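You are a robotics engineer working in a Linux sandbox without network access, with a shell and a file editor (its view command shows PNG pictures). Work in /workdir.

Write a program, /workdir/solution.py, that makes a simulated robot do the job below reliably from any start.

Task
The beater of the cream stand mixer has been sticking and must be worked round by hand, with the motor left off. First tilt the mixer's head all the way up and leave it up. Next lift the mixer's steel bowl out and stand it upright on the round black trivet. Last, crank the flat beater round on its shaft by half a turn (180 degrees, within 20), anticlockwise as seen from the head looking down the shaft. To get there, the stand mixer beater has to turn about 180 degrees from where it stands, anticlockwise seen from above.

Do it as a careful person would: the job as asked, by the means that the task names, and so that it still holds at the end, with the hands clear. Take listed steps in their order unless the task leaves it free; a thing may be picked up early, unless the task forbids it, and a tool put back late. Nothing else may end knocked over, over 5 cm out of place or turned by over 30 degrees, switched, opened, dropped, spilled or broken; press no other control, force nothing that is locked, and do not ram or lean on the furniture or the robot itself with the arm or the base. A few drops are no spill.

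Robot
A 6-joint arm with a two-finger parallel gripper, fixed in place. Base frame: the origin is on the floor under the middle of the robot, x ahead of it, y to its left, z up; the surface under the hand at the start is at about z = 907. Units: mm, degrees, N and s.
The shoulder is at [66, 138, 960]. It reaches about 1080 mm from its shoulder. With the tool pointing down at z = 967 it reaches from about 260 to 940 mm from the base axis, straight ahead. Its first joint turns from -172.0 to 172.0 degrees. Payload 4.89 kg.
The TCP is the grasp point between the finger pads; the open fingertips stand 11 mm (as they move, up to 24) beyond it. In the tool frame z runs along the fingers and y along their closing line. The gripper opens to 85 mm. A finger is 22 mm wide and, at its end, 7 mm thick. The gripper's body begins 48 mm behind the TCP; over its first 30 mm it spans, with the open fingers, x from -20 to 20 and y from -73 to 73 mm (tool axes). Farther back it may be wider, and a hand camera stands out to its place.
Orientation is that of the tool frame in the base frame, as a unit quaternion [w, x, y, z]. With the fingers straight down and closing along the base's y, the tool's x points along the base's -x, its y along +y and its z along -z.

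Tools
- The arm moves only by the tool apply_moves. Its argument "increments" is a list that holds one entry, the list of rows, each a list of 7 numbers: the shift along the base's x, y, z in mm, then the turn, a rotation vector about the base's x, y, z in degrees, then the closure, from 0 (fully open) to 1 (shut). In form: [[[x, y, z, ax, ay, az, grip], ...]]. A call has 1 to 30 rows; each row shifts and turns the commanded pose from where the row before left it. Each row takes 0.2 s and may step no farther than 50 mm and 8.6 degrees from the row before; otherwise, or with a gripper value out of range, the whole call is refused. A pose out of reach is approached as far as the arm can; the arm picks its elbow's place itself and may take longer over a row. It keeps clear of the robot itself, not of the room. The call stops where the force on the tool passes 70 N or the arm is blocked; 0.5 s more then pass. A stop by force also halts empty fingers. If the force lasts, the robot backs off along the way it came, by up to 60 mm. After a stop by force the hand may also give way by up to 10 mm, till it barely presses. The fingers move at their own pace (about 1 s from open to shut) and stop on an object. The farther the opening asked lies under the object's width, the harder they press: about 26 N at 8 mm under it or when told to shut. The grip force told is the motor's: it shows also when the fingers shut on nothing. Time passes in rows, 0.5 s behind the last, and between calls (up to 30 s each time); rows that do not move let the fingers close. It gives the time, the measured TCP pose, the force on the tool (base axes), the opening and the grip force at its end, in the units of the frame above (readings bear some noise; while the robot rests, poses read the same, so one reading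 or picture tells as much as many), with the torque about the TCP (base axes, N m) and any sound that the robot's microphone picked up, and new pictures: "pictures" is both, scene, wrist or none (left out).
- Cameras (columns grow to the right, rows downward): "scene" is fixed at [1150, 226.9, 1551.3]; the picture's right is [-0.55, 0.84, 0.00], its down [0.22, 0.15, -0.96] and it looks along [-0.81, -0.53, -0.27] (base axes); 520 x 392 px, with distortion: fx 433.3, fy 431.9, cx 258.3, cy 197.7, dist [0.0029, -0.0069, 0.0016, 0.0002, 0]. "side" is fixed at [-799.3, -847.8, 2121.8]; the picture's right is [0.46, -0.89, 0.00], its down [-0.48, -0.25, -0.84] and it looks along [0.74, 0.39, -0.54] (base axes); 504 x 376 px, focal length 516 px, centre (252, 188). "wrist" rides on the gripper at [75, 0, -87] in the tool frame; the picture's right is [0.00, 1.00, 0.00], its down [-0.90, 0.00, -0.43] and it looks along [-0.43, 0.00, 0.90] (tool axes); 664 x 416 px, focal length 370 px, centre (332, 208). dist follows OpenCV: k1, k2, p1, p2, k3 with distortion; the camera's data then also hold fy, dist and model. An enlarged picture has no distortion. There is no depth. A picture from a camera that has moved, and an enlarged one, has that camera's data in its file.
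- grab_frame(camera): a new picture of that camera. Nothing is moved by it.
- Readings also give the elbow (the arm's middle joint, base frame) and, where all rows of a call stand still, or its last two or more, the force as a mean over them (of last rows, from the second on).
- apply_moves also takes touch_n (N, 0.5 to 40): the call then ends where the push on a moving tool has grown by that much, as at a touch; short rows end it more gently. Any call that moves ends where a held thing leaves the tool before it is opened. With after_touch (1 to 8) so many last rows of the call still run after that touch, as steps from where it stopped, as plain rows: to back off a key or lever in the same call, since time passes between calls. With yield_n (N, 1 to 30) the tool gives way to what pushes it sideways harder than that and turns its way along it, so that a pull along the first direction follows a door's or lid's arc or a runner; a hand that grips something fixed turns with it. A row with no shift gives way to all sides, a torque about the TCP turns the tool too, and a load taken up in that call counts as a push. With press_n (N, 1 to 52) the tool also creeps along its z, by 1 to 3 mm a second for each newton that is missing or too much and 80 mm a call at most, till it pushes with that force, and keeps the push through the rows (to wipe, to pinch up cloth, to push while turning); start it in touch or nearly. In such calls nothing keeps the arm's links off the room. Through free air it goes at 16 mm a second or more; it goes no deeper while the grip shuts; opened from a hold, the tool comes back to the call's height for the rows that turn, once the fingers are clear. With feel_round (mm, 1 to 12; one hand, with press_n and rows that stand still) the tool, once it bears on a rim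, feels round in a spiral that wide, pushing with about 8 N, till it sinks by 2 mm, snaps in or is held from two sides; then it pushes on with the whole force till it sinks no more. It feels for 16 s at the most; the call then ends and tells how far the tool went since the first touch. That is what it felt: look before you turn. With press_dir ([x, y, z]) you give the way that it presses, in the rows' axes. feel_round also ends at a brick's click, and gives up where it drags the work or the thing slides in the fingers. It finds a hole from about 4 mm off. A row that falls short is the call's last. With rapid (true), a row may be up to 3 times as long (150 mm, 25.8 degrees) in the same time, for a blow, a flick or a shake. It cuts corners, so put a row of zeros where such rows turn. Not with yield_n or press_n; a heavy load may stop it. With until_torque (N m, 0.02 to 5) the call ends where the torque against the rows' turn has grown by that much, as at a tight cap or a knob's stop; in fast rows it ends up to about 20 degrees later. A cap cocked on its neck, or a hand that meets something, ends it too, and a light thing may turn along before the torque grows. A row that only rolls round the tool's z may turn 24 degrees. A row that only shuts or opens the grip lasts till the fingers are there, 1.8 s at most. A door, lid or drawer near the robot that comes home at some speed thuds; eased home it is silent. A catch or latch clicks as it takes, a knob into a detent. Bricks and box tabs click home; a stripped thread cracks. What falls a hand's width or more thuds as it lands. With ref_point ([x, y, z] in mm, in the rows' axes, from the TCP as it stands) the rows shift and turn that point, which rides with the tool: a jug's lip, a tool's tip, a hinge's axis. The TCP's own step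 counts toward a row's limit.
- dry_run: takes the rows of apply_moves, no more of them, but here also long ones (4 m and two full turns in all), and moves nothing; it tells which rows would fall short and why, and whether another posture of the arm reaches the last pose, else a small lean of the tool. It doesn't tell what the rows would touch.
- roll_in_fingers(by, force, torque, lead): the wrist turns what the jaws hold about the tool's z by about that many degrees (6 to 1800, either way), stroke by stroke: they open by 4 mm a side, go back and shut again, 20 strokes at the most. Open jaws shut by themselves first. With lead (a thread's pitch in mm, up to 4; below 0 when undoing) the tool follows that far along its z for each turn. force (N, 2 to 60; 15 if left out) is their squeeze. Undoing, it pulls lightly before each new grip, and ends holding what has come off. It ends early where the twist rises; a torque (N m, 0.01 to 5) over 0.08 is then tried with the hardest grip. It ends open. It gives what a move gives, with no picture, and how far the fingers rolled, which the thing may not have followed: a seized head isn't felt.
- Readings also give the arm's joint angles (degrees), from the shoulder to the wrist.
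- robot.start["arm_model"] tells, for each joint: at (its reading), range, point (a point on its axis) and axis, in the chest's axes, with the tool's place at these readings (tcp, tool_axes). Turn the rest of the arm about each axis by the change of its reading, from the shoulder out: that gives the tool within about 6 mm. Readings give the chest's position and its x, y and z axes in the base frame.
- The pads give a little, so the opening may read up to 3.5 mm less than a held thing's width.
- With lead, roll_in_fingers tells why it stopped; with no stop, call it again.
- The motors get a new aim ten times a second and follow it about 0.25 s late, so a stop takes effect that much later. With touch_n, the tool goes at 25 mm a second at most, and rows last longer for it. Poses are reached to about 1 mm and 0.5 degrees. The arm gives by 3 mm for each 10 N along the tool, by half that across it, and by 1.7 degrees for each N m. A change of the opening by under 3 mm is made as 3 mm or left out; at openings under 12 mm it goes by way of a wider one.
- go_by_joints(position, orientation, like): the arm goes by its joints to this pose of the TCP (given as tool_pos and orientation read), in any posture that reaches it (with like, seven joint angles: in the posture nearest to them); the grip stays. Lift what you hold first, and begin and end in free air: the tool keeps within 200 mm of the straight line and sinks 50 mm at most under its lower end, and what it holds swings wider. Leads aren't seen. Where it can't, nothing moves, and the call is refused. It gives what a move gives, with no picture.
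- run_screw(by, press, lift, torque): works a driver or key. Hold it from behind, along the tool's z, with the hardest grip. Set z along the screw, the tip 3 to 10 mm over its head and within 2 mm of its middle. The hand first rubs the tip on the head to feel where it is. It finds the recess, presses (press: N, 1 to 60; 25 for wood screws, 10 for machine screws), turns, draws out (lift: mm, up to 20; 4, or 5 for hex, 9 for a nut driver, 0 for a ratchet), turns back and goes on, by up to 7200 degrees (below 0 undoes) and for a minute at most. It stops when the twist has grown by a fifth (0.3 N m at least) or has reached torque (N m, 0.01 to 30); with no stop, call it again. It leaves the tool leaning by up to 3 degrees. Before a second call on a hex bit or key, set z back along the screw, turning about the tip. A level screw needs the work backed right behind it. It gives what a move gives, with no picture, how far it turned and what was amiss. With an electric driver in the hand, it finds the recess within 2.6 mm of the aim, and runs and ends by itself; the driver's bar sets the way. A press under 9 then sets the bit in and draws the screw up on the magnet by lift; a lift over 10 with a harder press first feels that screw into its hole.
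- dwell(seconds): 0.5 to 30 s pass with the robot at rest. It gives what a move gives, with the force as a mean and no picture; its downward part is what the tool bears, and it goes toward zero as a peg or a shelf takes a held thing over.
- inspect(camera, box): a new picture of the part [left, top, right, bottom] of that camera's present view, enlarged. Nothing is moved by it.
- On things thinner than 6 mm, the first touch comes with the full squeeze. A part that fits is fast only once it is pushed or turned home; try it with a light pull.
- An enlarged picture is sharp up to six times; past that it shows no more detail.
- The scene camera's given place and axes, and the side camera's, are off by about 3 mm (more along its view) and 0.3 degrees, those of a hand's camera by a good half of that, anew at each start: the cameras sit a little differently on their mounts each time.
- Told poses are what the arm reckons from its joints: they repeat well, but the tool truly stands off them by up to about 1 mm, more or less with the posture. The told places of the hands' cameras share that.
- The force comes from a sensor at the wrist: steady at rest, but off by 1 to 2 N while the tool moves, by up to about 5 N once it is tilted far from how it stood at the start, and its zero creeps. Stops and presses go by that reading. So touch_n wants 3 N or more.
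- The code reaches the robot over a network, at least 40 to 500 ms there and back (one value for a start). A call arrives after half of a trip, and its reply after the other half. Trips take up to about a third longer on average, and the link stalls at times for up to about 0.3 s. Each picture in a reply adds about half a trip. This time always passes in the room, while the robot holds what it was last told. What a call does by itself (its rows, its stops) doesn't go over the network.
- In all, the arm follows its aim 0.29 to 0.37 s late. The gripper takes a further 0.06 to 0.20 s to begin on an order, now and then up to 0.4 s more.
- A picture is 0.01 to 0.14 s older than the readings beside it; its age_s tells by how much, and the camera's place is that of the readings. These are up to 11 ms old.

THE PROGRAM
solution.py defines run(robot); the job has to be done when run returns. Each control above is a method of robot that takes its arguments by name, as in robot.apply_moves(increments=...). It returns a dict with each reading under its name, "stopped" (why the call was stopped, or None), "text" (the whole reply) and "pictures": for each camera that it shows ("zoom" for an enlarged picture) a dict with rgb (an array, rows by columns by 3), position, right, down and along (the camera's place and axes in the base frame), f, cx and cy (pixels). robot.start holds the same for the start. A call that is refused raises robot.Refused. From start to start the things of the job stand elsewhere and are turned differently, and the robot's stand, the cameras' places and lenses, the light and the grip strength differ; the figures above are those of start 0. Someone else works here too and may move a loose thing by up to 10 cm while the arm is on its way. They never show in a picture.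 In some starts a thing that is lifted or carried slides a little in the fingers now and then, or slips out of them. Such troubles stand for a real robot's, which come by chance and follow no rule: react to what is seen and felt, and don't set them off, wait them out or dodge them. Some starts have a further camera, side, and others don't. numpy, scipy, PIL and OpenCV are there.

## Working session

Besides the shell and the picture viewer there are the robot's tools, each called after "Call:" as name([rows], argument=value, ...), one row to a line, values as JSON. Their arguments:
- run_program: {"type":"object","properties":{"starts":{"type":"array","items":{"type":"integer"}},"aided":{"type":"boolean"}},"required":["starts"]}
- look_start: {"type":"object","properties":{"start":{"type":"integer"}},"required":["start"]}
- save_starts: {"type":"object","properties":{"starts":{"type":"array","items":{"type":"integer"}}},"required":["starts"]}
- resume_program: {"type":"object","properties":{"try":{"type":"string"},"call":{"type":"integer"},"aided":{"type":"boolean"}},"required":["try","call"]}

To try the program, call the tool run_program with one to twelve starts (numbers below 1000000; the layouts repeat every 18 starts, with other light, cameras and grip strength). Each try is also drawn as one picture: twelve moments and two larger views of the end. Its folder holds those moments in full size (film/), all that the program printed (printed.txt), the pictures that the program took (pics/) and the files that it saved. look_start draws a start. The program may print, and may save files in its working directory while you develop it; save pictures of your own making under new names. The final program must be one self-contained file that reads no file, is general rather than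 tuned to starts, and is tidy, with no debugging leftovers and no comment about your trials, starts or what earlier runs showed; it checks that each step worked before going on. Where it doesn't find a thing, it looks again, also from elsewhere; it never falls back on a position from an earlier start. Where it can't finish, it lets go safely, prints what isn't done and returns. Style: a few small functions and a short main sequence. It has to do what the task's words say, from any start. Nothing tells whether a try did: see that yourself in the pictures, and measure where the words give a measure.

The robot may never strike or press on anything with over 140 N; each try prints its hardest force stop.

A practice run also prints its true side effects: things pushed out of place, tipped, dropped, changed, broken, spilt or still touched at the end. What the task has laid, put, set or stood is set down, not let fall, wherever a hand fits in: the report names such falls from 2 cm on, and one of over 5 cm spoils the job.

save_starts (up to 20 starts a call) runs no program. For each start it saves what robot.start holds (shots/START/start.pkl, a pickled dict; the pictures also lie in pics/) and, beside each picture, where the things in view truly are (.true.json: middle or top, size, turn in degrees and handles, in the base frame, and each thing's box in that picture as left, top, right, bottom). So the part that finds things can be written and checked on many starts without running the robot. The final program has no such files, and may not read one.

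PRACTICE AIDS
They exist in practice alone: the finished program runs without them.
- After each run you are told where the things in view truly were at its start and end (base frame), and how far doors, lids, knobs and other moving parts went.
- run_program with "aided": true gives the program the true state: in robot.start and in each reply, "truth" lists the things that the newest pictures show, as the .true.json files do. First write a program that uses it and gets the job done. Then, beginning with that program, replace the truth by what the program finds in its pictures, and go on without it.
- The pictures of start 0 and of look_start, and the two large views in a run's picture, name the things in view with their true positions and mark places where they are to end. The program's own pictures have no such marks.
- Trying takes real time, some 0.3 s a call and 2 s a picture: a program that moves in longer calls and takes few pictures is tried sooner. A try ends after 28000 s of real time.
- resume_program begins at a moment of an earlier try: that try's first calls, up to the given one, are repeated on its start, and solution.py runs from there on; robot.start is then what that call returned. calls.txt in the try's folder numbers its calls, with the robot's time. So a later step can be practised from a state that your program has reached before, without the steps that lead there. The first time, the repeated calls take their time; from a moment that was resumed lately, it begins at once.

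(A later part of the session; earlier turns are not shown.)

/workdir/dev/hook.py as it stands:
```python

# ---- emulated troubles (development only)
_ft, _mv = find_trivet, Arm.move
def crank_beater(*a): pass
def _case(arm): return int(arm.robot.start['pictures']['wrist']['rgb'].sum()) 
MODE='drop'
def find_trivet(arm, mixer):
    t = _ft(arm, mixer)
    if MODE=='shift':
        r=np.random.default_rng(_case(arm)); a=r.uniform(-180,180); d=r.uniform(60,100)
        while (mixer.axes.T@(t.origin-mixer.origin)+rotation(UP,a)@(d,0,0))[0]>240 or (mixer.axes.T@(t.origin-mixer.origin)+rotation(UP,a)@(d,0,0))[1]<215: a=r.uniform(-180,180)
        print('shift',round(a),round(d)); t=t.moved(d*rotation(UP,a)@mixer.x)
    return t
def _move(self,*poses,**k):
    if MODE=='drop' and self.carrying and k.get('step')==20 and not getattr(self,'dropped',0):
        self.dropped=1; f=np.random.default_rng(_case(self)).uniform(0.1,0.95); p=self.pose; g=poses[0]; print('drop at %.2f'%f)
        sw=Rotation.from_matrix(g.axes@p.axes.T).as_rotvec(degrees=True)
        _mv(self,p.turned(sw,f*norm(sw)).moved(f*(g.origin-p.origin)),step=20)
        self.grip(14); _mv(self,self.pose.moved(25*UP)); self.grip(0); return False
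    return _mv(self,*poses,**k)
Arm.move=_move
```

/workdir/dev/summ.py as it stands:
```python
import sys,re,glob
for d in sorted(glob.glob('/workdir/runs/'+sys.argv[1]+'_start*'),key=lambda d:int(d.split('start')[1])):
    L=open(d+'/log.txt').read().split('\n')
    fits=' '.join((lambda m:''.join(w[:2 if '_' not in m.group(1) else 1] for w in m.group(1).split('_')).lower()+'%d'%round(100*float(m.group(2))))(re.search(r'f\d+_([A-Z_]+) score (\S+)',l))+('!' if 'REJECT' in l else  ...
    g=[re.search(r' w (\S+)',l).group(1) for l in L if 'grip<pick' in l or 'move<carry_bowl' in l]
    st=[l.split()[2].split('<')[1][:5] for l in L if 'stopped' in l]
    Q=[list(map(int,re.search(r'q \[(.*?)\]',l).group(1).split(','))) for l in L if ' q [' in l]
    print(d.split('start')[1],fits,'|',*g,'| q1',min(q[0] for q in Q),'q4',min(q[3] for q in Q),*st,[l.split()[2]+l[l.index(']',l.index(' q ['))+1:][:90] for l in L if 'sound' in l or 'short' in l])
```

Call:
run_program(starts=[2000,2001,2002,2003,2004,2005,2006,2007,2008,2009,2010,2011])

```text
start 2000: the program ran to its end; ended at 153 s after 68 calls; force stops 0; side effects: none; picture: runs/026_start2000/film.png
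truly, at the start (base frame, mm): stand mixer head middle [735.0, -418.0, 1193.0], turned to -0.0 degrees (shut 0.0, open 50.0); mixer bowl middle [667.0, -371.0, 1023.0], turned -138.0 degrees; trivet top [365.0, -430.0, 926.0], turned 76.0 degrees; stand mixer beater middle [680.0, -358.0, 1035.0], turned to 0.0 degrees (shut 0.0, open 180.0)
truly, at the end (base frame, mm): stand mixer head middle [792.0, -481.0, 1269.0], turned to 49.9 degrees (shut 0.0, open 50.0); mixer bowl middle [357.0, -443.0, 1001.0], turned -128.0 degrees; trivet top [365.0, -430.0, 926.0], turned 76.0 degrees; stand mixer beater middle [676.0, -353.0, 1229.0], turned to 180.3 degrees (shut 0.0, open 180.0); stand mixer speed dial middle [772.0, -567.0, 1214.0], turned to 0.0 degrees (shut 0.0, open 120.0); stand mixer middle [728.0, -410.0, 1020.0], turned -138.0 degrees; trivet middle [365.0, -430.0, 917.0], turned 76.0 degrees
truly, parts that move: stand mixer head turns from 0 (shut) to 50 (open) degrees: -0 at the start, -0 to 50 on the way, 49.9 at the end; stand mixer beater turns from 0 (shut) to 180 (open) degrees: 0 at the start, 0 to 180.3 on the way, 180.3 at the end; stand mixer speed dial turns from 0 (shut) to 120 (open) degrees: 0 at the start, 0 to 0 on the way, 0 at the end; wall unit top drawer slides from 0 (shut) to 420 (open) mm: 0 at the start, 0 to 0 on the way, 0 at the end
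Done: the head is up, the bowl is on the trivet and the beater has made half a turn.

start 2001: the program ran to its end; ended at 142 s after 68 calls; force stops 0; side effects: none; picture: runs/026_start2001/film.png
truly, at the start (base frame, mm): stand mixer head middle [748.0, -309.0, 1202.0], turned to -0.0 degrees (shut 0.0, open 50.0); mixer bowl middle [675.0, -269.0, 1032.0], turned -132.0 degrees; trivet top [326.0, -354.0, 934.0], turned 162.0 degrees; stand mixer beater middle [687.0, -255.0, 1043.0], turned to 0.0 degrees (shut 0.0, open 180.0)
truly, at the end (base frame, mm): stand mixer head middle [811.0, -366.0, 1278.0], turned to 50.0 degrees (shut 0.0, open 50.0); mixer bowl middle [330.0, -368.0, 1009.0], turned -98.0 degrees; trivet top [326.0, -354.0, 934.0], turned 162.0 degrees; stand mixer beater middle [682.0, -250.0, 1238.0], turned to 179.4 degrees (shut 0.0, open 180.0); stand mixer speed dial middle [799.0, -454.0, 1222.0], turned to 0.0 degrees (shut 0.0, open 120.0); stand mixer middle [739.0, -302.0, 1028.0], turned -132.0 degrees
truly, parts that move: stand mixer head turns from 0 (shut) to 50 (open) degrees: -0 at the start, -0 to 50 on the way, 50 at the end; stand mixer beater turns from 0 (shut) to 180 (open) degrees: 0 at the start, -0.2 to 179.4 on the way, 179.4 at the end; stand mixer speed dial turns from 0 (shut) to 120 (open) degrees: 0 at the start, 0 to 0 on the way, 0 at the end; wall unit top drawer slides from 0 (shut) to 420 (open) mm: 0 at the start, 0 to 0 on the way, 0 at the end
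Done: the head is up, the bowl is on the trivet and the beater has made half a turn.

start 2002: the program ran to its end; ended at 165 s after 68 calls; force stops 0; side effects: none; picture: runs/026_start2002/film.png
truly, at the start (base frame, mm): stand mixer head middle [737.0, -379.0, 1193.0], turned to -0.0 degrees (shut 0.0, open 50.0); mixer bowl middle [668.0, -333.0, 1023.0], turned -137.0 degrees; trivet top [399.0, -421.0, 926.0], turned -139.0 degrees; stand mixer beater middle [681.0, -320.0, 1035.0], turned to 0.0 degrees (shut 0.0, open 180.0)
truly, at the end (base frame, mm): stand mixer head middle [795.0, -441.0, 1269.0], turned to 50.0 degrees (shut 0.0, open 50.0); mixer bowl middle [388.0, -436.0, 1001.0], turned -134.0 degrees; trivet top [399.0, -421.0, 926.0], turned -139.0 degrees; stand mixer beater middle [677.0, -315.0, 1229.0], turned to 181.0 degrees (shut 0.0, open 180.0); stand mixer speed dial middle [776.0, -527.0, 1214.0], turned to 0.0 degrees (shut 0.0, open 120.0); stand mixer middle [729.0, -371.0, 1020.0], turned -137.0 degrees; trivet middle [399.0, -421.0, 917.0], turned -139.0 degrees
truly, parts that move: stand mixer head turns from 0 (shut) to 50 (open) degrees: -0 at the start, -0 to 50 on the way, 50 at the end; stand mixer beater turns from 0 (shut) to 180 (open) degrees: 0 at the start, 0 to 181 on the way, 181 at the end; stand mixer speed dial turns from 0 (shut) to 120 (open) degrees: 0 at the start, 0 to 0 on the way, 0 at the end; wall unit top drawer slides from 0 (shut) to 420 (open) mm: 0 at the start, 0 to 0 on the way, 0 at the end
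Done: the head is up, the bowl is on the trivet and the beater has made half a turn.

start 2003: the program ran to its end; ended at 143 s after 68 calls; force stops 0; side effects: none; picture: runs/026_start2003/film.png
truly, at the start (base frame, mm): stand mixer head middle [795.0, -233.0, 1203.0], turned to -0.0 degrees (shut 0.0, open 50.0); mixer bowl middle [720.0, -197.0, 1033.0], turned -129.0 degrees; trivet top [438.0, -369.0, 936.0], turned -120.0 degrees; stand mixer beater middle [732.0, -183.0, 1045.0], turned to 0.0 degrees (shut 0.0, open 180.0)
truly, at the end (base frame, mm): stand mixer head middle [861.0, -287.0, 1279.0], turned to 50.0 degrees (shut 0.0, open 50.0); mixer bowl middle [426.0, -382.0, 1011.0], turned -123.0 degrees; trivet top [438.0, -369.0, 936.0], turned -120.0 degrees; stand mixer beater middle [726.0, -178.0, 1239.0], turned to 180.2 degrees (shut 0.0, open 180.0); stand mixer speed dial middle [854.0, -375.0, 1224.0], turned to 0.0 degrees (shut 0.0, open 120.0); stand mixer middle [786.0, -227.0, 1030.0], turned -129.0 degrees
truly, parts that move: stand mixer head turns from 0 (shut) to 50 (open) degrees: -0 at the start, -0 to 50 on the way, 50 at the end; stand mixer beater turns from 0 (shut) to 180 (open) degrees: 0 at the start, 0 to 180.2 on the way, 180.2 at the end; stand mixer speed dial turns from 0 (shut) to 120 (open) degrees: 0 at the start, 0 to 0 on the way, 0 at the end; wall unit top drawer slides from 0 (shut) to 420 (open) mm: 0 at the start, 0 to 0 on the way, 0 at the end
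Done: the head is up, the bowl is on the trivet and the beater has made half a turn.

start 2004: the program ran to its end; ended at 158 s after 68 calls; force stops 0; side effects: none; picture: runs/026_start2004/film.png
truly, at the start (base frame, mm): stand mixer head middle [694.0, -416.0, 1205.0], turned to -0.0 degrees (shut 0.0, open 50.0); mixer bowl middle [629.0, -364.0, 1035.0], turned -141.0 degrees; trivet top [331.0, -416.0, 937.0], turned -73.0 degrees; stand mixer beater middle [643.0, -353.0, 1047.0], turned to 0.0 degrees (shut 0.0, open 180.0)
truly, at the end (base frame, mm): stand mixer head middle [748.0, -482.0, 1281.0], turned to 50.0 degrees (shut 0.0, open 50.0); mixer bowl middle [324.0, -429.0, 1013.0], turned -121.0 degrees; trivet top [331.0, -416.0, 937.0], turned -73.0 degrees; stand mixer beater middle [639.0, -347.0, 1241.0], turned to 180.0 degrees (shut 0.0, open 180.0); stand mixer speed dial middle [722.0, -567.0, 1226.0], turned to 0.0 degrees (shut 0.0, open 120.0); stand mixer middle [687.0, -407.0, 1031.0], turned -141.0 degrees; trivet middle [331.0, -416.0, 928.0], turned -73.0 degrees
truly, parts that move: stand mixer head turns from 0 (shut) to 50 (open) degrees: -0 at the start, -0 to 50 on the way, 50 at the end; stand mixer beater turns from 0 (shut) to 180 (open) degrees: 0 at the start, -0.4 to 180 on the way, 180 at the end; stand mixer speed dial turns from 0 (shut) to 120 (open) degrees: 0 at the start, 0 to 0 on the way, 0 at the end; wall unit top drawer slides from 0 (shut) to 420 (open) mm: 0 at the start, 0 to 0 on the way, 0 at the end
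Done: the head is up, the bowl is on the trivet and the beater has made half a turn.

start 2005: the program ran to its end; ended at 139 s after 68 calls; force stops 0; side effects: none; picture: runs/026_start2005/film.png
truly, at the start (base frame, mm): stand mixer head middle [710.0, -264.0, 1197.0], turned to -0.0 degrees (shut 0.0, open 50.0); mixer bowl middle [635.0, -228.0, 1027.0], turned -129.0 degrees; trivet top [328.0, -351.0, 929.0], turned -164.0 degrees; stand mixer beater middle [647.0, -213.0, 1038.0], turned to 0.0 degrees (shut 0.0, open 180.0)
truly, at the end (base frame, mm): stand mixer head middle [776.0, -318.0, 1273.0], turned to 50.0 degrees (shut 0.0, open 50.0); mixer bowl middle [329.0, -367.0, 1004.0], turned -97.0 degrees; trivet top [328.0, -351.0, 929.0], turned -164.0 degrees; stand mixer beater middle [641.0, -209.0, 1233.0], turned to 179.3 degrees (shut 0.0, open 180.0); stand mixer speed dial middle [769.0, -406.0, 1217.0], turned to 0.0 degrees (shut 0.0, open 120.0); stand mixer middle [701.0, -257.0, 1023.0], turned -129.0 degrees
truly, parts that move: stand mixer head turns from 0 (shut) to 50 (open) degrees: -0 at the start, -0 to 50 on the way, 50 at the end; stand mixer beater turns from 0 (shut) to 180 (open) degrees: 0 at the start, 0 to 179.3 on the way, 179.3 at the end; stand mixer speed dial turns from 0 (shut) to 120 (open) degrees: 0 at the start, 0 to 0 on the way, 0 at the end; wall unit top drawer slides from 0 (shut) to 420 (open) mm: 0 at the start, 0 to 0 on the way, 0 at the end
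Done: the head is up, the bowl is on the trivet and the beater has made half a turn.

start 2006: the program ran to its end; ended at 158 s after 68 calls; force stops 0; side effects: none; picture: runs/026_start2006/film.png
truly, at the start (base frame, mm): stand mixer head middle [696.0, -366.0, 1198.0], turned to -0.0 degrees (shut 0.0, open 50.0); mixer bowl middle [630.0, -315.0, 1028.0], turned -140.0 degrees; trivet top [271.0, -346.0, 930.0], turned 104.0 degrees; stand mixer beater middle [644.0, -304.0, 1040.0], turned to 0.0 degrees (shut 0.0, open 180.0)
truly, at the end (base frame, mm): stand mixer head middle [750.0, -432.0, 1274.0], turned to 49.9 degrees (shut 0.0, open 50.0); mixer bowl middle [269.0, -360.0, 1006.0], turned -91.0 degrees; trivet top [271.0, -346.0, 930.0], turned 104.0 degrees; stand mixer beater middle [640.0, -298.0, 1234.0], turned to 179.6 degrees (shut 0.0, open 180.0); stand mixer speed dial middle [725.0, -516.0, 1219.0], turned to 0.0 degrees (shut 0.0, open 120.0); stand mixer middle [689.0, -358.0, 1024.0], turned -140.0 degrees
truly, parts that move: stand mixer head turns from 0 (shut) to 50 (open) degrees: -0 at the start, -0 to 50 on the way, 49.9 at the end; stand mixer beater turns from 0 (shut) to 180 (open) degrees: 0 at the start, 0 to 179.6 on the way, 179.6 at the end; stand mixer speed dial turns from 0 (shut) to 120 (open) degrees: 0 at the start, 0 to 0 on the way, 0 at the end; wall unit top drawer slides from 0 (shut) to 420 (open) mm: 0 at the start, 0 to 0 on the way, 0 at the end
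Done: the head is up, the bowl is on the trivet and the beater has made half a turn.

start 2007: the program ran to its end; ended at 153 s after 68 calls; force stops 0; side effects: none; picture: runs/026_start2007/film.png
truly, at the start (base frame, mm): stand mixer head middle [713.0, -344.0, 1200.0], turned to -0.0 degrees (shut 0.0, open 50.0); mixer bowl middle [645.0, -295.0, 1030.0], turned -139.0 degrees; trivet top [315.0, -343.0, 933.0], turned -147.0 degrees; stand mixer beater middle [659.0, -283.0, 1042.0], turned to 0.0 degrees (shut 0.0, open 180.0)
truly, at the end (base frame, mm): stand mixer head middle [769.0, -408.0, 1276.0], turned to 50.0 degrees (shut 0.0, open 50.0); mixer bowl middle [311.0, -357.0, 1008.0], turned -95.0 degrees; trivet top [315.0, -343.0, 933.0], turned -147.0 degrees; stand mixer beater middle [654.0, -278.0, 1236.0], turned to 179.3 degrees (shut 0.0, open 180.0); stand mixer speed dial middle [747.0, -493.0, 1221.0], turned to 0.0 degrees (shut 0.0, open 120.0); stand mixer middle [705.0, -336.0, 1027.0], turned -139.0 degrees
truly, parts that move: stand mixer head turns from 0 (shut) to 50 (open) degrees: -0 at the start, -0 to 50 on the way, 50 at the end; stand mixer beater turns from 0 (shut) to 180 (open) degrees: 0 at the start, -0.1 to 179.5 on the way, 179.3 at the end; stand mixer speed dial turns from 0 (shut) to 120 (open) degrees: 0 at the start, 0 to 0 on the way, 0 at the end; wall unit top drawer slides from 0 (shut) to 420 (open) mm: 0 at the start, 0 to 0 on the way, 0 at the end
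Done: the head is up, the bowl is on the trivet and the beater has made half a turn.

start 2008: the program ran to its end; ended at 145 s after 69 calls; force stops 0; side effects: none; picture: runs/026_start2008/film.png
truly, at the start (base frame, mm): stand mixer head middle [762.0, -290.0, 1196.0], turned to -0.0 degrees (shut 0.0, open 50.0); mixer bowl middle [691.0, -248.0, 1026.0], turned -133.0 degrees; trivet top [522.0, -423.0, 929.0], turned -127.0 degrees; stand mixer beater middle [704.0, -235.0, 1038.0], turned to 0.0 degrees (shut 0.0, open 180.0); front right hob knob middle [501.0, 325.0, 925.0], turned to 0.0 degrees (shut 0.0, open 180.0); back right hob knob middle [435.0, 387.0, 925.0], turned to 0.0 degrees (shut 0.0, open 180.0); back left hob knob middle [370.0, 449.0, 925.0], turned to 0.0 degrees (shut 0.0, open 180.0); oven temperature dial middle [391.0, 203.0, 818.0], turned to 0.0 degrees (shut 0.0, open 260.0); hob grate middle [694.0, 466.0, 931.0], turned -43.0 degrees
truly, at the end (base frame, mm): stand mixer head middle [825.0, -349.0, 1272.0], turned to 49.9 degrees (shut 0.0, open 50.0); mixer bowl middle [504.0, -427.0, 1004.0], turned -157.0 degrees; trivet top [522.0, -423.0, 929.0], turned -127.0 degrees; stand mixer beater middle [698.0, -230.0, 1232.0], turned to 179.7 degrees (shut 0.0, open 180.0); stand mixer speed dial middle [810.0, -436.0, 1217.0], turned to 0.0 degrees (shut 0.0, open 120.0); stand mixer middle [755.0, -283.0, 1023.0], turned -133.0 degrees
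truly, parts that move: stand mixer head turns from 0 (shut) to 50 (open) degrees: -0 at the start, -0 to 50 on the way, 49.9 at the end; stand mixer beater turns from 0 (shut) to 180 (open) degrees: 0 at the start, -0.1 to 179.8 on the way, 179.7 at the end; front right hob knob turns from 0 (shut) to 180 (open) degrees: 0 at the start, 0 to 0 on the way, 0 at the end; back right hob knob turns from 0 (shut) to 180 (open) degrees: 0 at the start, 0 to 0 on the way, 0 at the end; back left hob knob turns from 0 (shut) to 180 (open) degrees: 0 at the start, 0 to 0 on the way, 0 at the end; oven temperature dial turns from 0 (shut) to 260 (open) degrees: 0 at the start, 0 to 0 on the way, 0 at the end; stand mixer speed dial turns from 0 (shut) to 120 (open) degrees: 0 at the start, 0 to 0 on the way, 0 at the end; wall unit top drawer slides from 0 (shut) to 420 (open) mm: 0 at the start, 0 to 0 on the way, 0 at the end
Done: the head is up, the bowl is on the trivet and the beater has made half a turn.

start 2009: the program ran to its end; ended at 144 s after 68 calls; force stops 0; side effects: none; picture: runs/026_start2009/film.png
truly, at the start (base frame, mm): stand mixer head middle [752.0, -366.0, 1203.0], turned to -0.0 degrees (shut 0.0, open 50.0); mixer bowl middle [681.0, -323.0, 1033.0], turned -134.0 degrees; trivet top [361.0, -372.0, 936.0], turned 70.0 degrees; stand mixer beater middle [693.0, -310.0, 1045.0], turned to 0.0 degrees (shut 0.0, open 180.0)
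truly, at the end (base frame, mm): stand mixer head middle [813.0, -425.0, 1279.0], turned to 50.0 degrees (shut 0.0, open 50.0); mixer bowl middle [358.0, -384.0, 1011.0], turned -102.0 degrees; trivet top [361.0, -372.0, 936.0], turned 70.0 degrees; stand mixer beater middle [688.0, -305.0, 1239.0], turned to 179.6 degrees (shut 0.0, open 180.0); stand mixer speed dial middle [798.0, -512.0, 1224.0], turned to 0.0 degrees (shut 0.0, open 120.0); stand mixer middle [744.0, -359.0, 1030.0], turned -134.0 degrees; trivet middle [361.0, -372.0, 927.0], turned 70.0 degrees
truly, parts that move: stand mixer head turns from 0 (shut) to 50 (open) degrees: -0 at the start, -0 to 50 on the way, 50 at the end; stand mixer beater turns from 0 (shut) to 180 (open) degrees: 0 at the start, -0.4 to 179.6 on the way, 179.6 at the end; stand mixer speed dial turns from 0 (shut) to 120 (open) degrees: 0 at the start, 0 to 0 on the way, 0 at the end; wall unit top drawer slides from 0 (shut) to 420 (open) mm: 0 at the start, 0 to 0 on the way, 0 at the end
Done: the head is up, the bowl is on the trivet and the beater has made half a turn.

start 2010: the program ran to its end; ended at 150 s after 69 calls; force stops 0; side effects: none; picture: runs/026_start2010/film.png
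truly, at the start (base frame, mm): stand mixer head middle [675.0, -408.0, 1202.0], turned to -0.0 degrees (shut 0.0, open 50.0); mixer bowl middle [609.0, -358.0, 1032.0], turned -140.0 degrees; trivet top [308.0, -371.0, 934.0], turned -132.0 degrees; stand mixer beater middle [623.0, -346.0, 1044.0], turned to 0.0 degrees (shut 0.0, open 180.0); front right hob knob middle [482.0, 232.0, 931.0], turned to 0.0 degrees (shut 0.0, open 180.0); back right hob knob middle [424.0, 301.0, 931.0], turned to 0.0 degrees (shut 0.0, open 180.0); hob grate middle [690.0, 352.0, 937.0], turned -50.0 degrees; back left hob knob middle [366.0, 370.0, 931.0], turned to 0.0 degrees (shut 0.0, open 180.0)
truly, at the end (base frame, mm): stand mixer head middle [730.0, -473.0, 1278.0], turned to 50.0 degrees (shut 0.0, open 50.0); mixer bowl middle [309.0, -386.0, 1009.0], turned -101.0 degrees; trivet top [308.0, -371.0, 934.0], turned -132.0 degrees; stand mixer beater middle [618.0, -341.0, 1238.0], turned to 179.6 degrees (shut 0.0, open 180.0); stand mixer speed dial middle [707.0, -558.0, 1223.0], turned to 0.0 degrees (shut 0.0, open 120.0); stand mixer middle [668.0, -400.0, 1028.0], turned -140.0 degrees; trivet middle [308.0, -371.0, 925.0], turned -132.0 degrees
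truly, parts that move: stand mixer head turns from 0 (shut) to 50 (open) degrees: -0 at the start, -0 to 50 on the way, 50 at the end; stand mixer beater turns from 0 (shut) to 180 (open) degrees: 0 at the start, -0.3 to 179.6 on the way, 179.6 at the end; front right hob knob turns from 0 (shut) to 180 (open) degrees: 0 at the start, 0 to 0 on the way, 0 at the end; back right hob knob turns from 0 (shut) to 180 (open) degrees: 0 at the start, 0 to 0 on the way, 0 at the end; back left hob knob turns from 0 (shut) to 180 (open) degrees: 0 at the start, 0 to 0 on the way, 0 at the end; stand mixer speed dial turns from 0 (shut) to 120 (open) degrees: 0 at the start, 0 to 0 on the way, 0 at the end; wall unit top drawer slides from 0 (shut) to 420 (open) mm: 0 at the start, 0 to 0 on the way, 0 at the end
Done: the head is up, the bowl is on the trivet and the beater has made half a turn.

start 2011: the program ran to its end; ended at 150 s after 68 calls; force stops 0; side effects: none; picture: runs/026_start2011/film.png
truly, at the start (base frame, mm): stand mixer head middle [737.0, -294.0, 1189.0], turned to -0.0 degrees (shut 0.0, open 50.0); mixer bowl middle [666.0, -251.0, 1019.0], turned -134.0 degrees; trivet top [367.0, -322.0, 921.0], turned 156.0 degrees; stand mixer beater middle [678.0, -238.0, 1030.0], turned to 0.0 degrees (shut 0.0, open 180.0)
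truly, at the end (base frame, mm): stand mixer head middle [799.0, -352.0, 1265.0], turned to 50.0 degrees (shut 0.0, open 50.0); mixer bowl middle [365.0, -339.0, 996.0], turned -98.0 degrees; trivet top [367.0, -322.0, 921.0], turned 156.0 degrees; stand mixer beater middle [673.0, -233.0, 1225.0], turned to 178.8 degrees (shut 0.0, open 180.0); stand mixer speed dial middle [785.0, -439.0, 1210.0], turned to 0.0 degrees (shut 0.0, open 120.0); stand mixer middle [729.0, -286.0, 1015.0], turned -134.0 degrees; trivet middle [367.0, -322.0, 912.0], turned 156.0 degrees
truly, parts that move: stand mixer head turns from 0 (shut) to 50 (open) degrees: -0 at the start, -0 to 50 on the way, 50 at the end; stand mixer beater turns from 0 (shut) to 180 (open) degrees: 0 at the start, -0.2 to 178.8 on the way, 178.8 at the end; stand mixer speed dial turns from 0 (shut) to 120 (open) degrees: 0 at the start, 0 to 0 on the way, 0 at the end; wall unit top drawer slides from 0 (shut) to 420 (open) mm: 0 at the start, 0 to 0 on the way, 0 at the end
Done: the head is up, the bowl is on the trivet and the beater has made half a turn.
```

```bash
cd /workdir && python3 dev/summ.py 026
```

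```text
2000 he86 he90 ha85 be95 tr90 ri78 ri92 tf71 be41 be61 be45 be53 be37 be56 be40 be60 be45 | 5.9 6.3 | q1 -91 q4 18 swing relea []
2001 he84 he89 ha87 be92 tr90 ri78 ri85 tf75 be46 be56 be47 be52 be32 be55 be47 be55 be46 | 6.0 5.2 | q1 -82 q4 29 swing relea []
2002 he85 he88 ha87 be93 tr90 ri83 ri92 tf82 be41 be58 be46 be51 be37 be57 be42 be59 be46 | 7.7 7.7 | q1 -88 q4 29 swing relea []
2003 he84 he89 ha86 be93 tr84 ri81 ri92 tf64 be47 be59 be47 be51 be34 be55 be47 be59 be47 | 7.6 9.2 | q1 -81 q4 20 swing relea []
2004 he84 he90 ha86 be93 tr90 ri77 ri91 tf69 be49 be58 be45 be51 be35 be56 be48 be57 be44 | 5.6 5.6 | q1 -90 q4 26 swing relea []
2005 he86 he89 ha87 be91 tr93 ri83 ri89 tf82 be51 be58 be45 be55 be35 be56 be49 be59 be45 | 6.4 6.9 | q1 -81 q4 44 swing relea []
2006 he84 he89 ha84 be98 tr106 ri86 ri94 tf89 be50 be59 be50 be54 be31 be55 be50 be57 be48 | 6.3 6.7 | q1 -83 q4 36 swing relea []
2007 he81 he89 ha86 be101 tr99 ri87 ri100 tf78 be46 be58 be42 be49 be37 be52 be41 be59 be47 | 7.1 7.5 | q1 -81 q4 34 swing relea []
2008 he73 he89 ha85 be96 tr93 ri84 ri94 tf99 be48 be57 be47 be52 be39 be57 be49 be56 be47 | 8.0 8.8 | q1 -82 q4 27 swing relea []
2009 he77 he90 ha85 be89 tr103 ri77 ri84 tf93 be50 be57 be48 be57 be36 be55 be50 be56 be47 | 6.4 6.7 | q1 -83 q4 19 swing relea []
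2010 he87 he89 ha87 be99 tr100 ri78 ri89 tf78 be46 be58 be46 be54 be37 be54 be46 be60 be47 | 6.4 6.4 | q1 -85 q4 34 swing relea []
2011 he82 he87 ha82 be84 tr84 ri77 ri91 tf69 be42 be51 be38 be48 be32 be55 be38 be52 be42 | 8.4 9.7 | q1 -76 q4 38 swing relea []
```

View /workdir/runs/026_start2008/film.png

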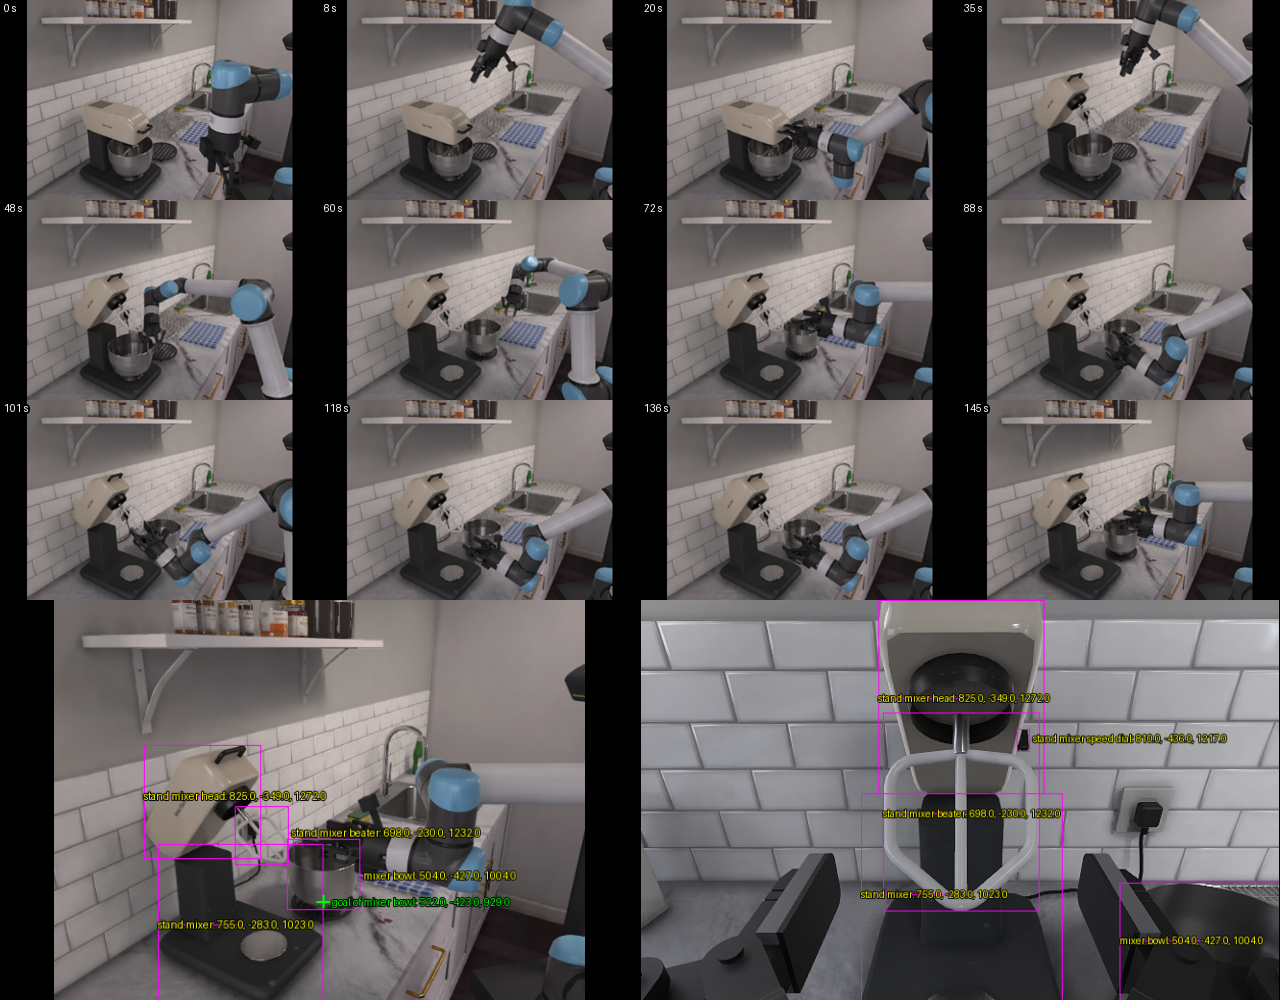

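```bash
cd /workdir && cp dev/sol.py dev/sol_026.py && sed "s/^MODE='drop'/MODE='shift'/" dev/hook.py > dev/hook_shift.py && cat dev/sol.py dev/dbg.py dev/hook_shift.py > solution.py && grep -n "^MODE" solution.py
```

```text
545:MODE='shift'
```

Call:
run_program(starts=[310,311,312,313,314,315,316,317], aided=true)

```text
start 310: the program ran to its end; ended at 90 s after 50 calls; force stops 0; side effects: none; picture: runs/027_start310/film.png
truly, at the start (base frame, mm): stand mixer head middle [737.0, -379.0, 1193.0], turned to -0.0 degrees (shut 0.0, open 50.0); mixer bowl middle [668.0, -333.0, 1023.0], turned -137.0 degrees; trivet top [399.0, -421.0, 926.0], turned -139.0 degrees; stand mixer beater middle [681.0, -320.0, 1035.0], turned to 0.0 degrees (shut 0.0, open 180.0)
truly, at the end (base frame, mm): stand mixer head middle [795.0, -441.0, 1269.0], turned to 50.0 degrees (shut 0.0, open 50.0); mixer bowl middle [384.0, -435.0, 1001.0], turned -135.0 degrees; trivet top [399.0, -421.0, 926.0], turned -139.0 degrees; stand mixer beater middle [677.0, -315.0, 1229.0], turned to 0.0 degrees (shut 0.0, open 180.0); trivet middle [399.0, -421.0, 917.0], turned -139.0 degrees
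truly, parts that move: stand mixer head turns from 0 (shut) to 50 (open) degrees: -0 at the start, -0 to 50 on the way, 50 at the end; stand mixer beater turns from 0 (shut) to 180 (open) degrees: 0 at the start, 0 to 0 on the way, 0 at the end; stand mixer speed dial turns from 0 (shut) to 120 (open) degrees: 0 at the start, 0 to 0 on the way, 0 at the end; wall unit top drawer slides from 0 (shut) to 420 (open) mm: 0 at the start, 0 to 0 on the way, 0 at the end
shift -63 64
Done: the head is up, the bowl is on the trivet and the beater has made half a turn.

start 311: the program ran to its end; ended at 178 s after 84 calls; force stops 0; side effects: none; picture: runs/027_start311/film.png
truly, at the start (base frame, mm): stand mixer head middle [795.0, -233.0, 1203.0], turned to -0.0 degrees (shut 0.0, open 50.0); mixer bowl middle [720.0, -197.0, 1033.0], turned -129.0 degrees; trivet top [438.0, -369.0, 936.0], turned -120.0 degrees; stand mixer beater middle [732.0, -183.0, 1045.0], turned to 0.0 degrees (shut 0.0, open 180.0)
truly, at the end (base frame, mm): stand mixer head middle [861.0, -287.0, 1279.0], turned to 50.0 degrees (shut 0.0, open 50.0); mixer bowl middle [446.0, -413.0, 1011.0], turned -127.0 degrees; trivet top [458.0, -396.0, 936.0], turned -128.0 degrees; stand mixer beater middle [726.0, -179.0, 1239.0], turned to 0.0 degrees (shut 0.0, open 180.0); trivet middle [458.0, -396.0, 927.0], turned -128.0 degrees
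truly, parts that move: stand mixer head turns from 0 (shut) to 50 (open) degrees: -0 at the start, -0 to 50 on the way, 50 at the end; stand mixer beater turns from 0 (shut) to 180 (open) degrees: 0 at the start, 0 to 0 on the way, 0 at the end; stand mixer speed dial turns from 0 (shut) to 120 (open) degrees: 0 at the start, 0 to 0 on the way, 0 at the end; wall unit top drawer slides from 0 (shut) to 420 (open) mm: 0 at the start, 0 to 0 on the way, 0 at the end
shift -35 99
Done: the head is up, the bowl is on the trivet and the beater has made half a turn.

start 312: the program ran to its end; ended at 91 s after 50 calls; force stops 0; side effects: none; picture: runs/027_start312/film.png
truly, at the start (base frame, mm): stand mixer head middle [694.0, -416.0, 1205.0], turned to -0.0 degrees (shut 0.0, open 50.0); mixer bowl middle [629.0, -364.0, 1035.0], turned -141.0 degrees; trivet top [331.0, -416.0, 937.0], turned -73.0 degrees; stand mixer beater middle [643.0, -353.0, 1047.0], turned to 0.0 degrees (shut 0.0, open 180.0)
truly, at the end (base frame, mm): stand mixer head middle [748.0, -482.0, 1281.0], turned to 50.0 degrees (shut 0.0, open 50.0); mixer bowl middle [320.0, -430.0, 1013.0], turned -122.0 degrees; trivet top [331.0, -416.0, 937.0], turned -73.0 degrees; stand mixer beater middle [639.0, -347.0, 1241.0], turned to 0.0 degrees (shut 0.0, open 180.0); trivet middle [331.0, -416.0, 928.0], turned -73.0 degrees
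truly, parts that move: stand mixer head turns from 0 (shut) to 50 (open) degrees: -0 at the start, -0 to 50 on the way, 50 at the end; stand mixer beater turns from 0 (shut) to 180 (open) degrees: 0 at the start, 0 to 0 on the way, 0 at the end; stand mixer speed dial turns from 0 (shut) to 120 (open) degrees: 0 at the start, 0 to 0 on the way, 0 at the end; wall unit top drawer slides from 0 (shut) to 420 (open) mm: 0 at the start, 0 to 0 on the way, 0 at the end
shift 18 70
Done: the head is up, the bowl is on the trivet and the beater has made half a turn.

start 313: the program ran to its end; ended at 81 s after 46 calls; force stops 0; side effects: none; picture: runs/027_start313/film.png
truly, at the start (base frame, mm): stand mixer head middle [710.0, -264.0, 1197.0], turned to -0.0 degrees (shut 0.0, open 50.0); mixer bowl middle [635.0, -228.0, 1027.0], turned -129.0 degrees; trivet top [328.0, -351.0, 929.0], turned -164.0 degrees; stand mixer beater middle [647.0, -213.0, 1038.0], turned to 0.0 degrees (shut 0.0, open 180.0)
truly, at the end (base frame, mm): stand mixer head middle [776.0, -318.0, 1273.0], turned to 50.0 degrees (shut 0.0, open 50.0); mixer bowl middle [328.0, -364.0, 1004.0], turned -94.0 degrees; trivet top [328.0, -351.0, 929.0], turned -164.0 degrees; stand mixer beater middle [641.0, -209.0, 1233.0], turned to 0.0 degrees (shut 0.0, open 180.0); trivet middle [328.0, -351.0, 920.0], turned -164.0 degrees
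truly, parts that move: stand mixer head turns from 0 (shut) to 50 (open) degrees: -0 at the start, -0 to 50 on the way, 50 at the end; stand mixer beater turns from 0 (shut) to 180 (open) degrees: 0 at the start, 0 to 0 on the way, 0 at the end; stand mixer speed dial turns from 0 (shut) to 120 (open) degrees: 0 at the start, 0 to 0 on the way, 0 at the end; wall unit top drawer slides from 0 (shut) to 420 (open) mm: 0 at the start, 0 to 0 on the way, 0 at the end
shift -124 80
Done: the head is up, the bowl is on the trivet and the beater has made half a turn.

start 314: the program ran to its end; ended at 240 s after 93 calls; force stops 0; side effects: mixer bowl tipped; picture: runs/027_start314/film.png
truly, at the start (base frame, mm): stand mixer head middle [696.0, -366.0, 1198.0], turned to -0.0 degrees (shut 0.0, open 50.0); mixer bowl middle [630.0, -315.0, 1028.0], turned -140.0 degrees; trivet top [271.0, -346.0, 930.0], turned 104.0 degrees; stand mixer beater middle [644.0, -304.0, 1040.0], turned to 0.0 degrees (shut 0.0, open 180.0)
truly, at the end (base frame, mm): stand mixer head middle [750.0, -432.0, 1274.0], turned to 50.0 degrees (shut 0.0, open 50.0); mixer bowl middle [182.0, -473.0, 986.0], turned -136.0 degrees; trivet top [271.0, -346.0, 930.0], turned 104.0 degrees; stand mixer beater middle [640.0, -298.0, 1234.0], turned to 0.0 degrees (shut 0.0, open 180.0); trivet middle [271.0, -346.0, 921.0], turned 104.0 degrees
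truly, parts that move: stand mixer head turns from 0 (shut) to 50 (open) degrees: -0 at the start, -0 to 50 on the way, 50 at the end; stand mixer beater turns from 0 (shut) to 180 (open) degrees: 0 at the start, 0 to 0 on the way, 0 at the end; stand mixer speed dial turns from 0 (shut) to 120 (open) degrees: 0 at the start, 0 to 0 on the way, 0 at the end; wall unit top drawer slides from 0 (shut) to 420 (open) mm: 0 at the start, 0 to 0 on the way, 0 at the end
shift 115 92
Not done: stand the bowl on the trivet, crank the beater (the bowl does not stand on the trivet).

start 315: the program ran to its end; ended at 82 s after 46 calls; force stops 0; side effects: none; picture: runs/027_start315/film.png
truly, at the start (base frame, mm): stand mixer head middle [713.0, -344.0, 1200.0], turned to -0.0 degrees (shut 0.0, open 50.0); mixer bowl middle [645.0, -295.0, 1030.0], turned -139.0 degrees; trivet top [315.0, -343.0, 933.0], turned -147.0 degrees; stand mixer beater middle [659.0, -283.0, 1042.0], turned to 0.0 degrees (shut 0.0, open 180.0)
truly, at the end (base frame, mm): stand mixer head middle [769.0, -408.0, 1276.0], turned to 50.0 degrees (shut 0.0, open 50.0); mixer bowl middle [309.0, -357.0, 1008.0], turned -94.0 degrees; trivet top [315.0, -343.0, 933.0], turned -147.0 degrees; stand mixer beater middle [654.0, -278.0, 1236.0], turned to 0.0 degrees (shut 0.0, open 180.0); trivet middle [315.0, -343.0, 924.0], turned -147.0 degrees
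truly, parts that move: stand mixer head turns from 0 (shut) to 50 (open) degrees: -0 at the start, -0 to 50 on the way, 50 at the end; stand mixer beater turns from 0 (shut) to 180 (open) degrees: 0 at the start, 0 to 0 on the way, 0 at the end; stand mixer speed dial turns from 0 (shut) to 120 (open) degrees: 0 at the start, 0 to 0 on the way, 0 at the end; wall unit top drawer slides from 0 (shut) to 420 (open) mm: 0 at the start, 0 to 0 on the way, 0 at the end
shift -146 67
Done: the head is up, the bowl is on the trivet and the beater has made half a turn.

start 316: the program ran to its end; ended at 119 s after 50 calls; force stops 0; side effects: none; picture: runs/027_start316/film.png
truly, at the start (base frame, mm): stand mixer head middle [762.0, -291.0, 1196.0], turned to -0.0 degrees (shut 0.0, open 50.0); mixer bowl middle [691.0, -249.0, 1026.0], turned -133.0 degrees; trivet top [521.0, -424.0, 929.0], turned -127.0 degrees; stand mixer beater middle [703.0, -235.0, 1038.0], turned to 0.0 degrees (shut 0.0, open 180.0)
truly, at the end (base frame, mm): stand mixer head middle [824.0, -349.0, 1272.0], turned to 50.0 degrees (shut 0.0, open 50.0); mixer bowl middle [501.0, -432.0, 1004.0], turned -176.0 degrees; trivet top [522.0, -424.0, 929.0], turned -127.0 degrees; stand mixer beater middle [698.0, -230.0, 1232.0], turned to 0.0 degrees (shut 0.0, open 180.0); trivet middle [522.0, -424.0, 920.0], turned -127.0 degrees; stand mixer speed dial middle [810.0, -436.0, 1217.0], turned to 0.0 degrees (shut 0.0, open 120.0)
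truly, parts that move: stand mixer head turns from 0 (shut) to 50 (open) degrees: -0 at the start, -0 to 50 on the way, 50 at the end; stand mixer beater turns from 0 (shut) to 180 (open) degrees: 0 at the start, 0 to 0 on the way, 0 at the end; stand mixer speed dial turns from 0 (shut) to 120 (open) degrees: 0 at the start, 0 to 0 on the way, 0 at the end; wall unit top drawer slides from 0 (shut) to 420 (open) mm: 0 at the start, 0 to 0 on the way, 0 at the end
shift 19 78
Done: the head is up, the bowl is on the trivet and the beater has made half a turn.

start 317: the program ran to its end; ended at 83 s after 46 calls; force stops 0; side effects: none; picture: runs/027_start317/film.png
truly, at the start (base frame, mm): stand mixer head middle [752.0, -366.0, 1203.0], turned to -0.0 degrees (shut 0.0, open 50.0); mixer bowl middle [681.0, -323.0, 1033.0], turned -134.0 degrees; trivet top [361.0, -372.0, 936.0], turned 70.0 degrees; stand mixer beater middle [693.0, -310.0, 1045.0], turned to 0.0 degrees (shut 0.0, open 180.0)
truly, at the end (base frame, mm): stand mixer head middle [813.0, -425.0, 1279.0], turned to 50.0 degrees (shut 0.0, open 50.0); mixer bowl middle [354.0, -386.0, 1011.0], turned -105.0 degrees; trivet top [361.0, -372.0, 936.0], turned 70.0 degrees; stand mixer beater middle [688.0, -305.0, 1239.0], turned to 0.0 degrees (shut 0.0, open 180.0); trivet middle [361.0, -372.0, 927.0], turned 70.0 degrees
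truly, parts that move: stand mixer head turns from 0 (shut) to 50 (open) degrees: -0 at the start, -0 to 50 on the way, 50 at the end; stand mixer beater turns from 0 (shut) to 180 (open) degrees: 0 at the start, 0 to 0 on the way, 0 at the end; stand mixer speed dial turns from 0 (shut) to 120 (open) degrees: 0 at the start, 0 to 0 on the way, 0 at the end; wall unit top drawer slides from 0 (shut) to 420 (open) mm: 0 at the start, 0 to 0 on the way, 0 at the end
shift 82 75
Done: the head is up, the bowl is on the trivet and the beater has made half a turn.
```

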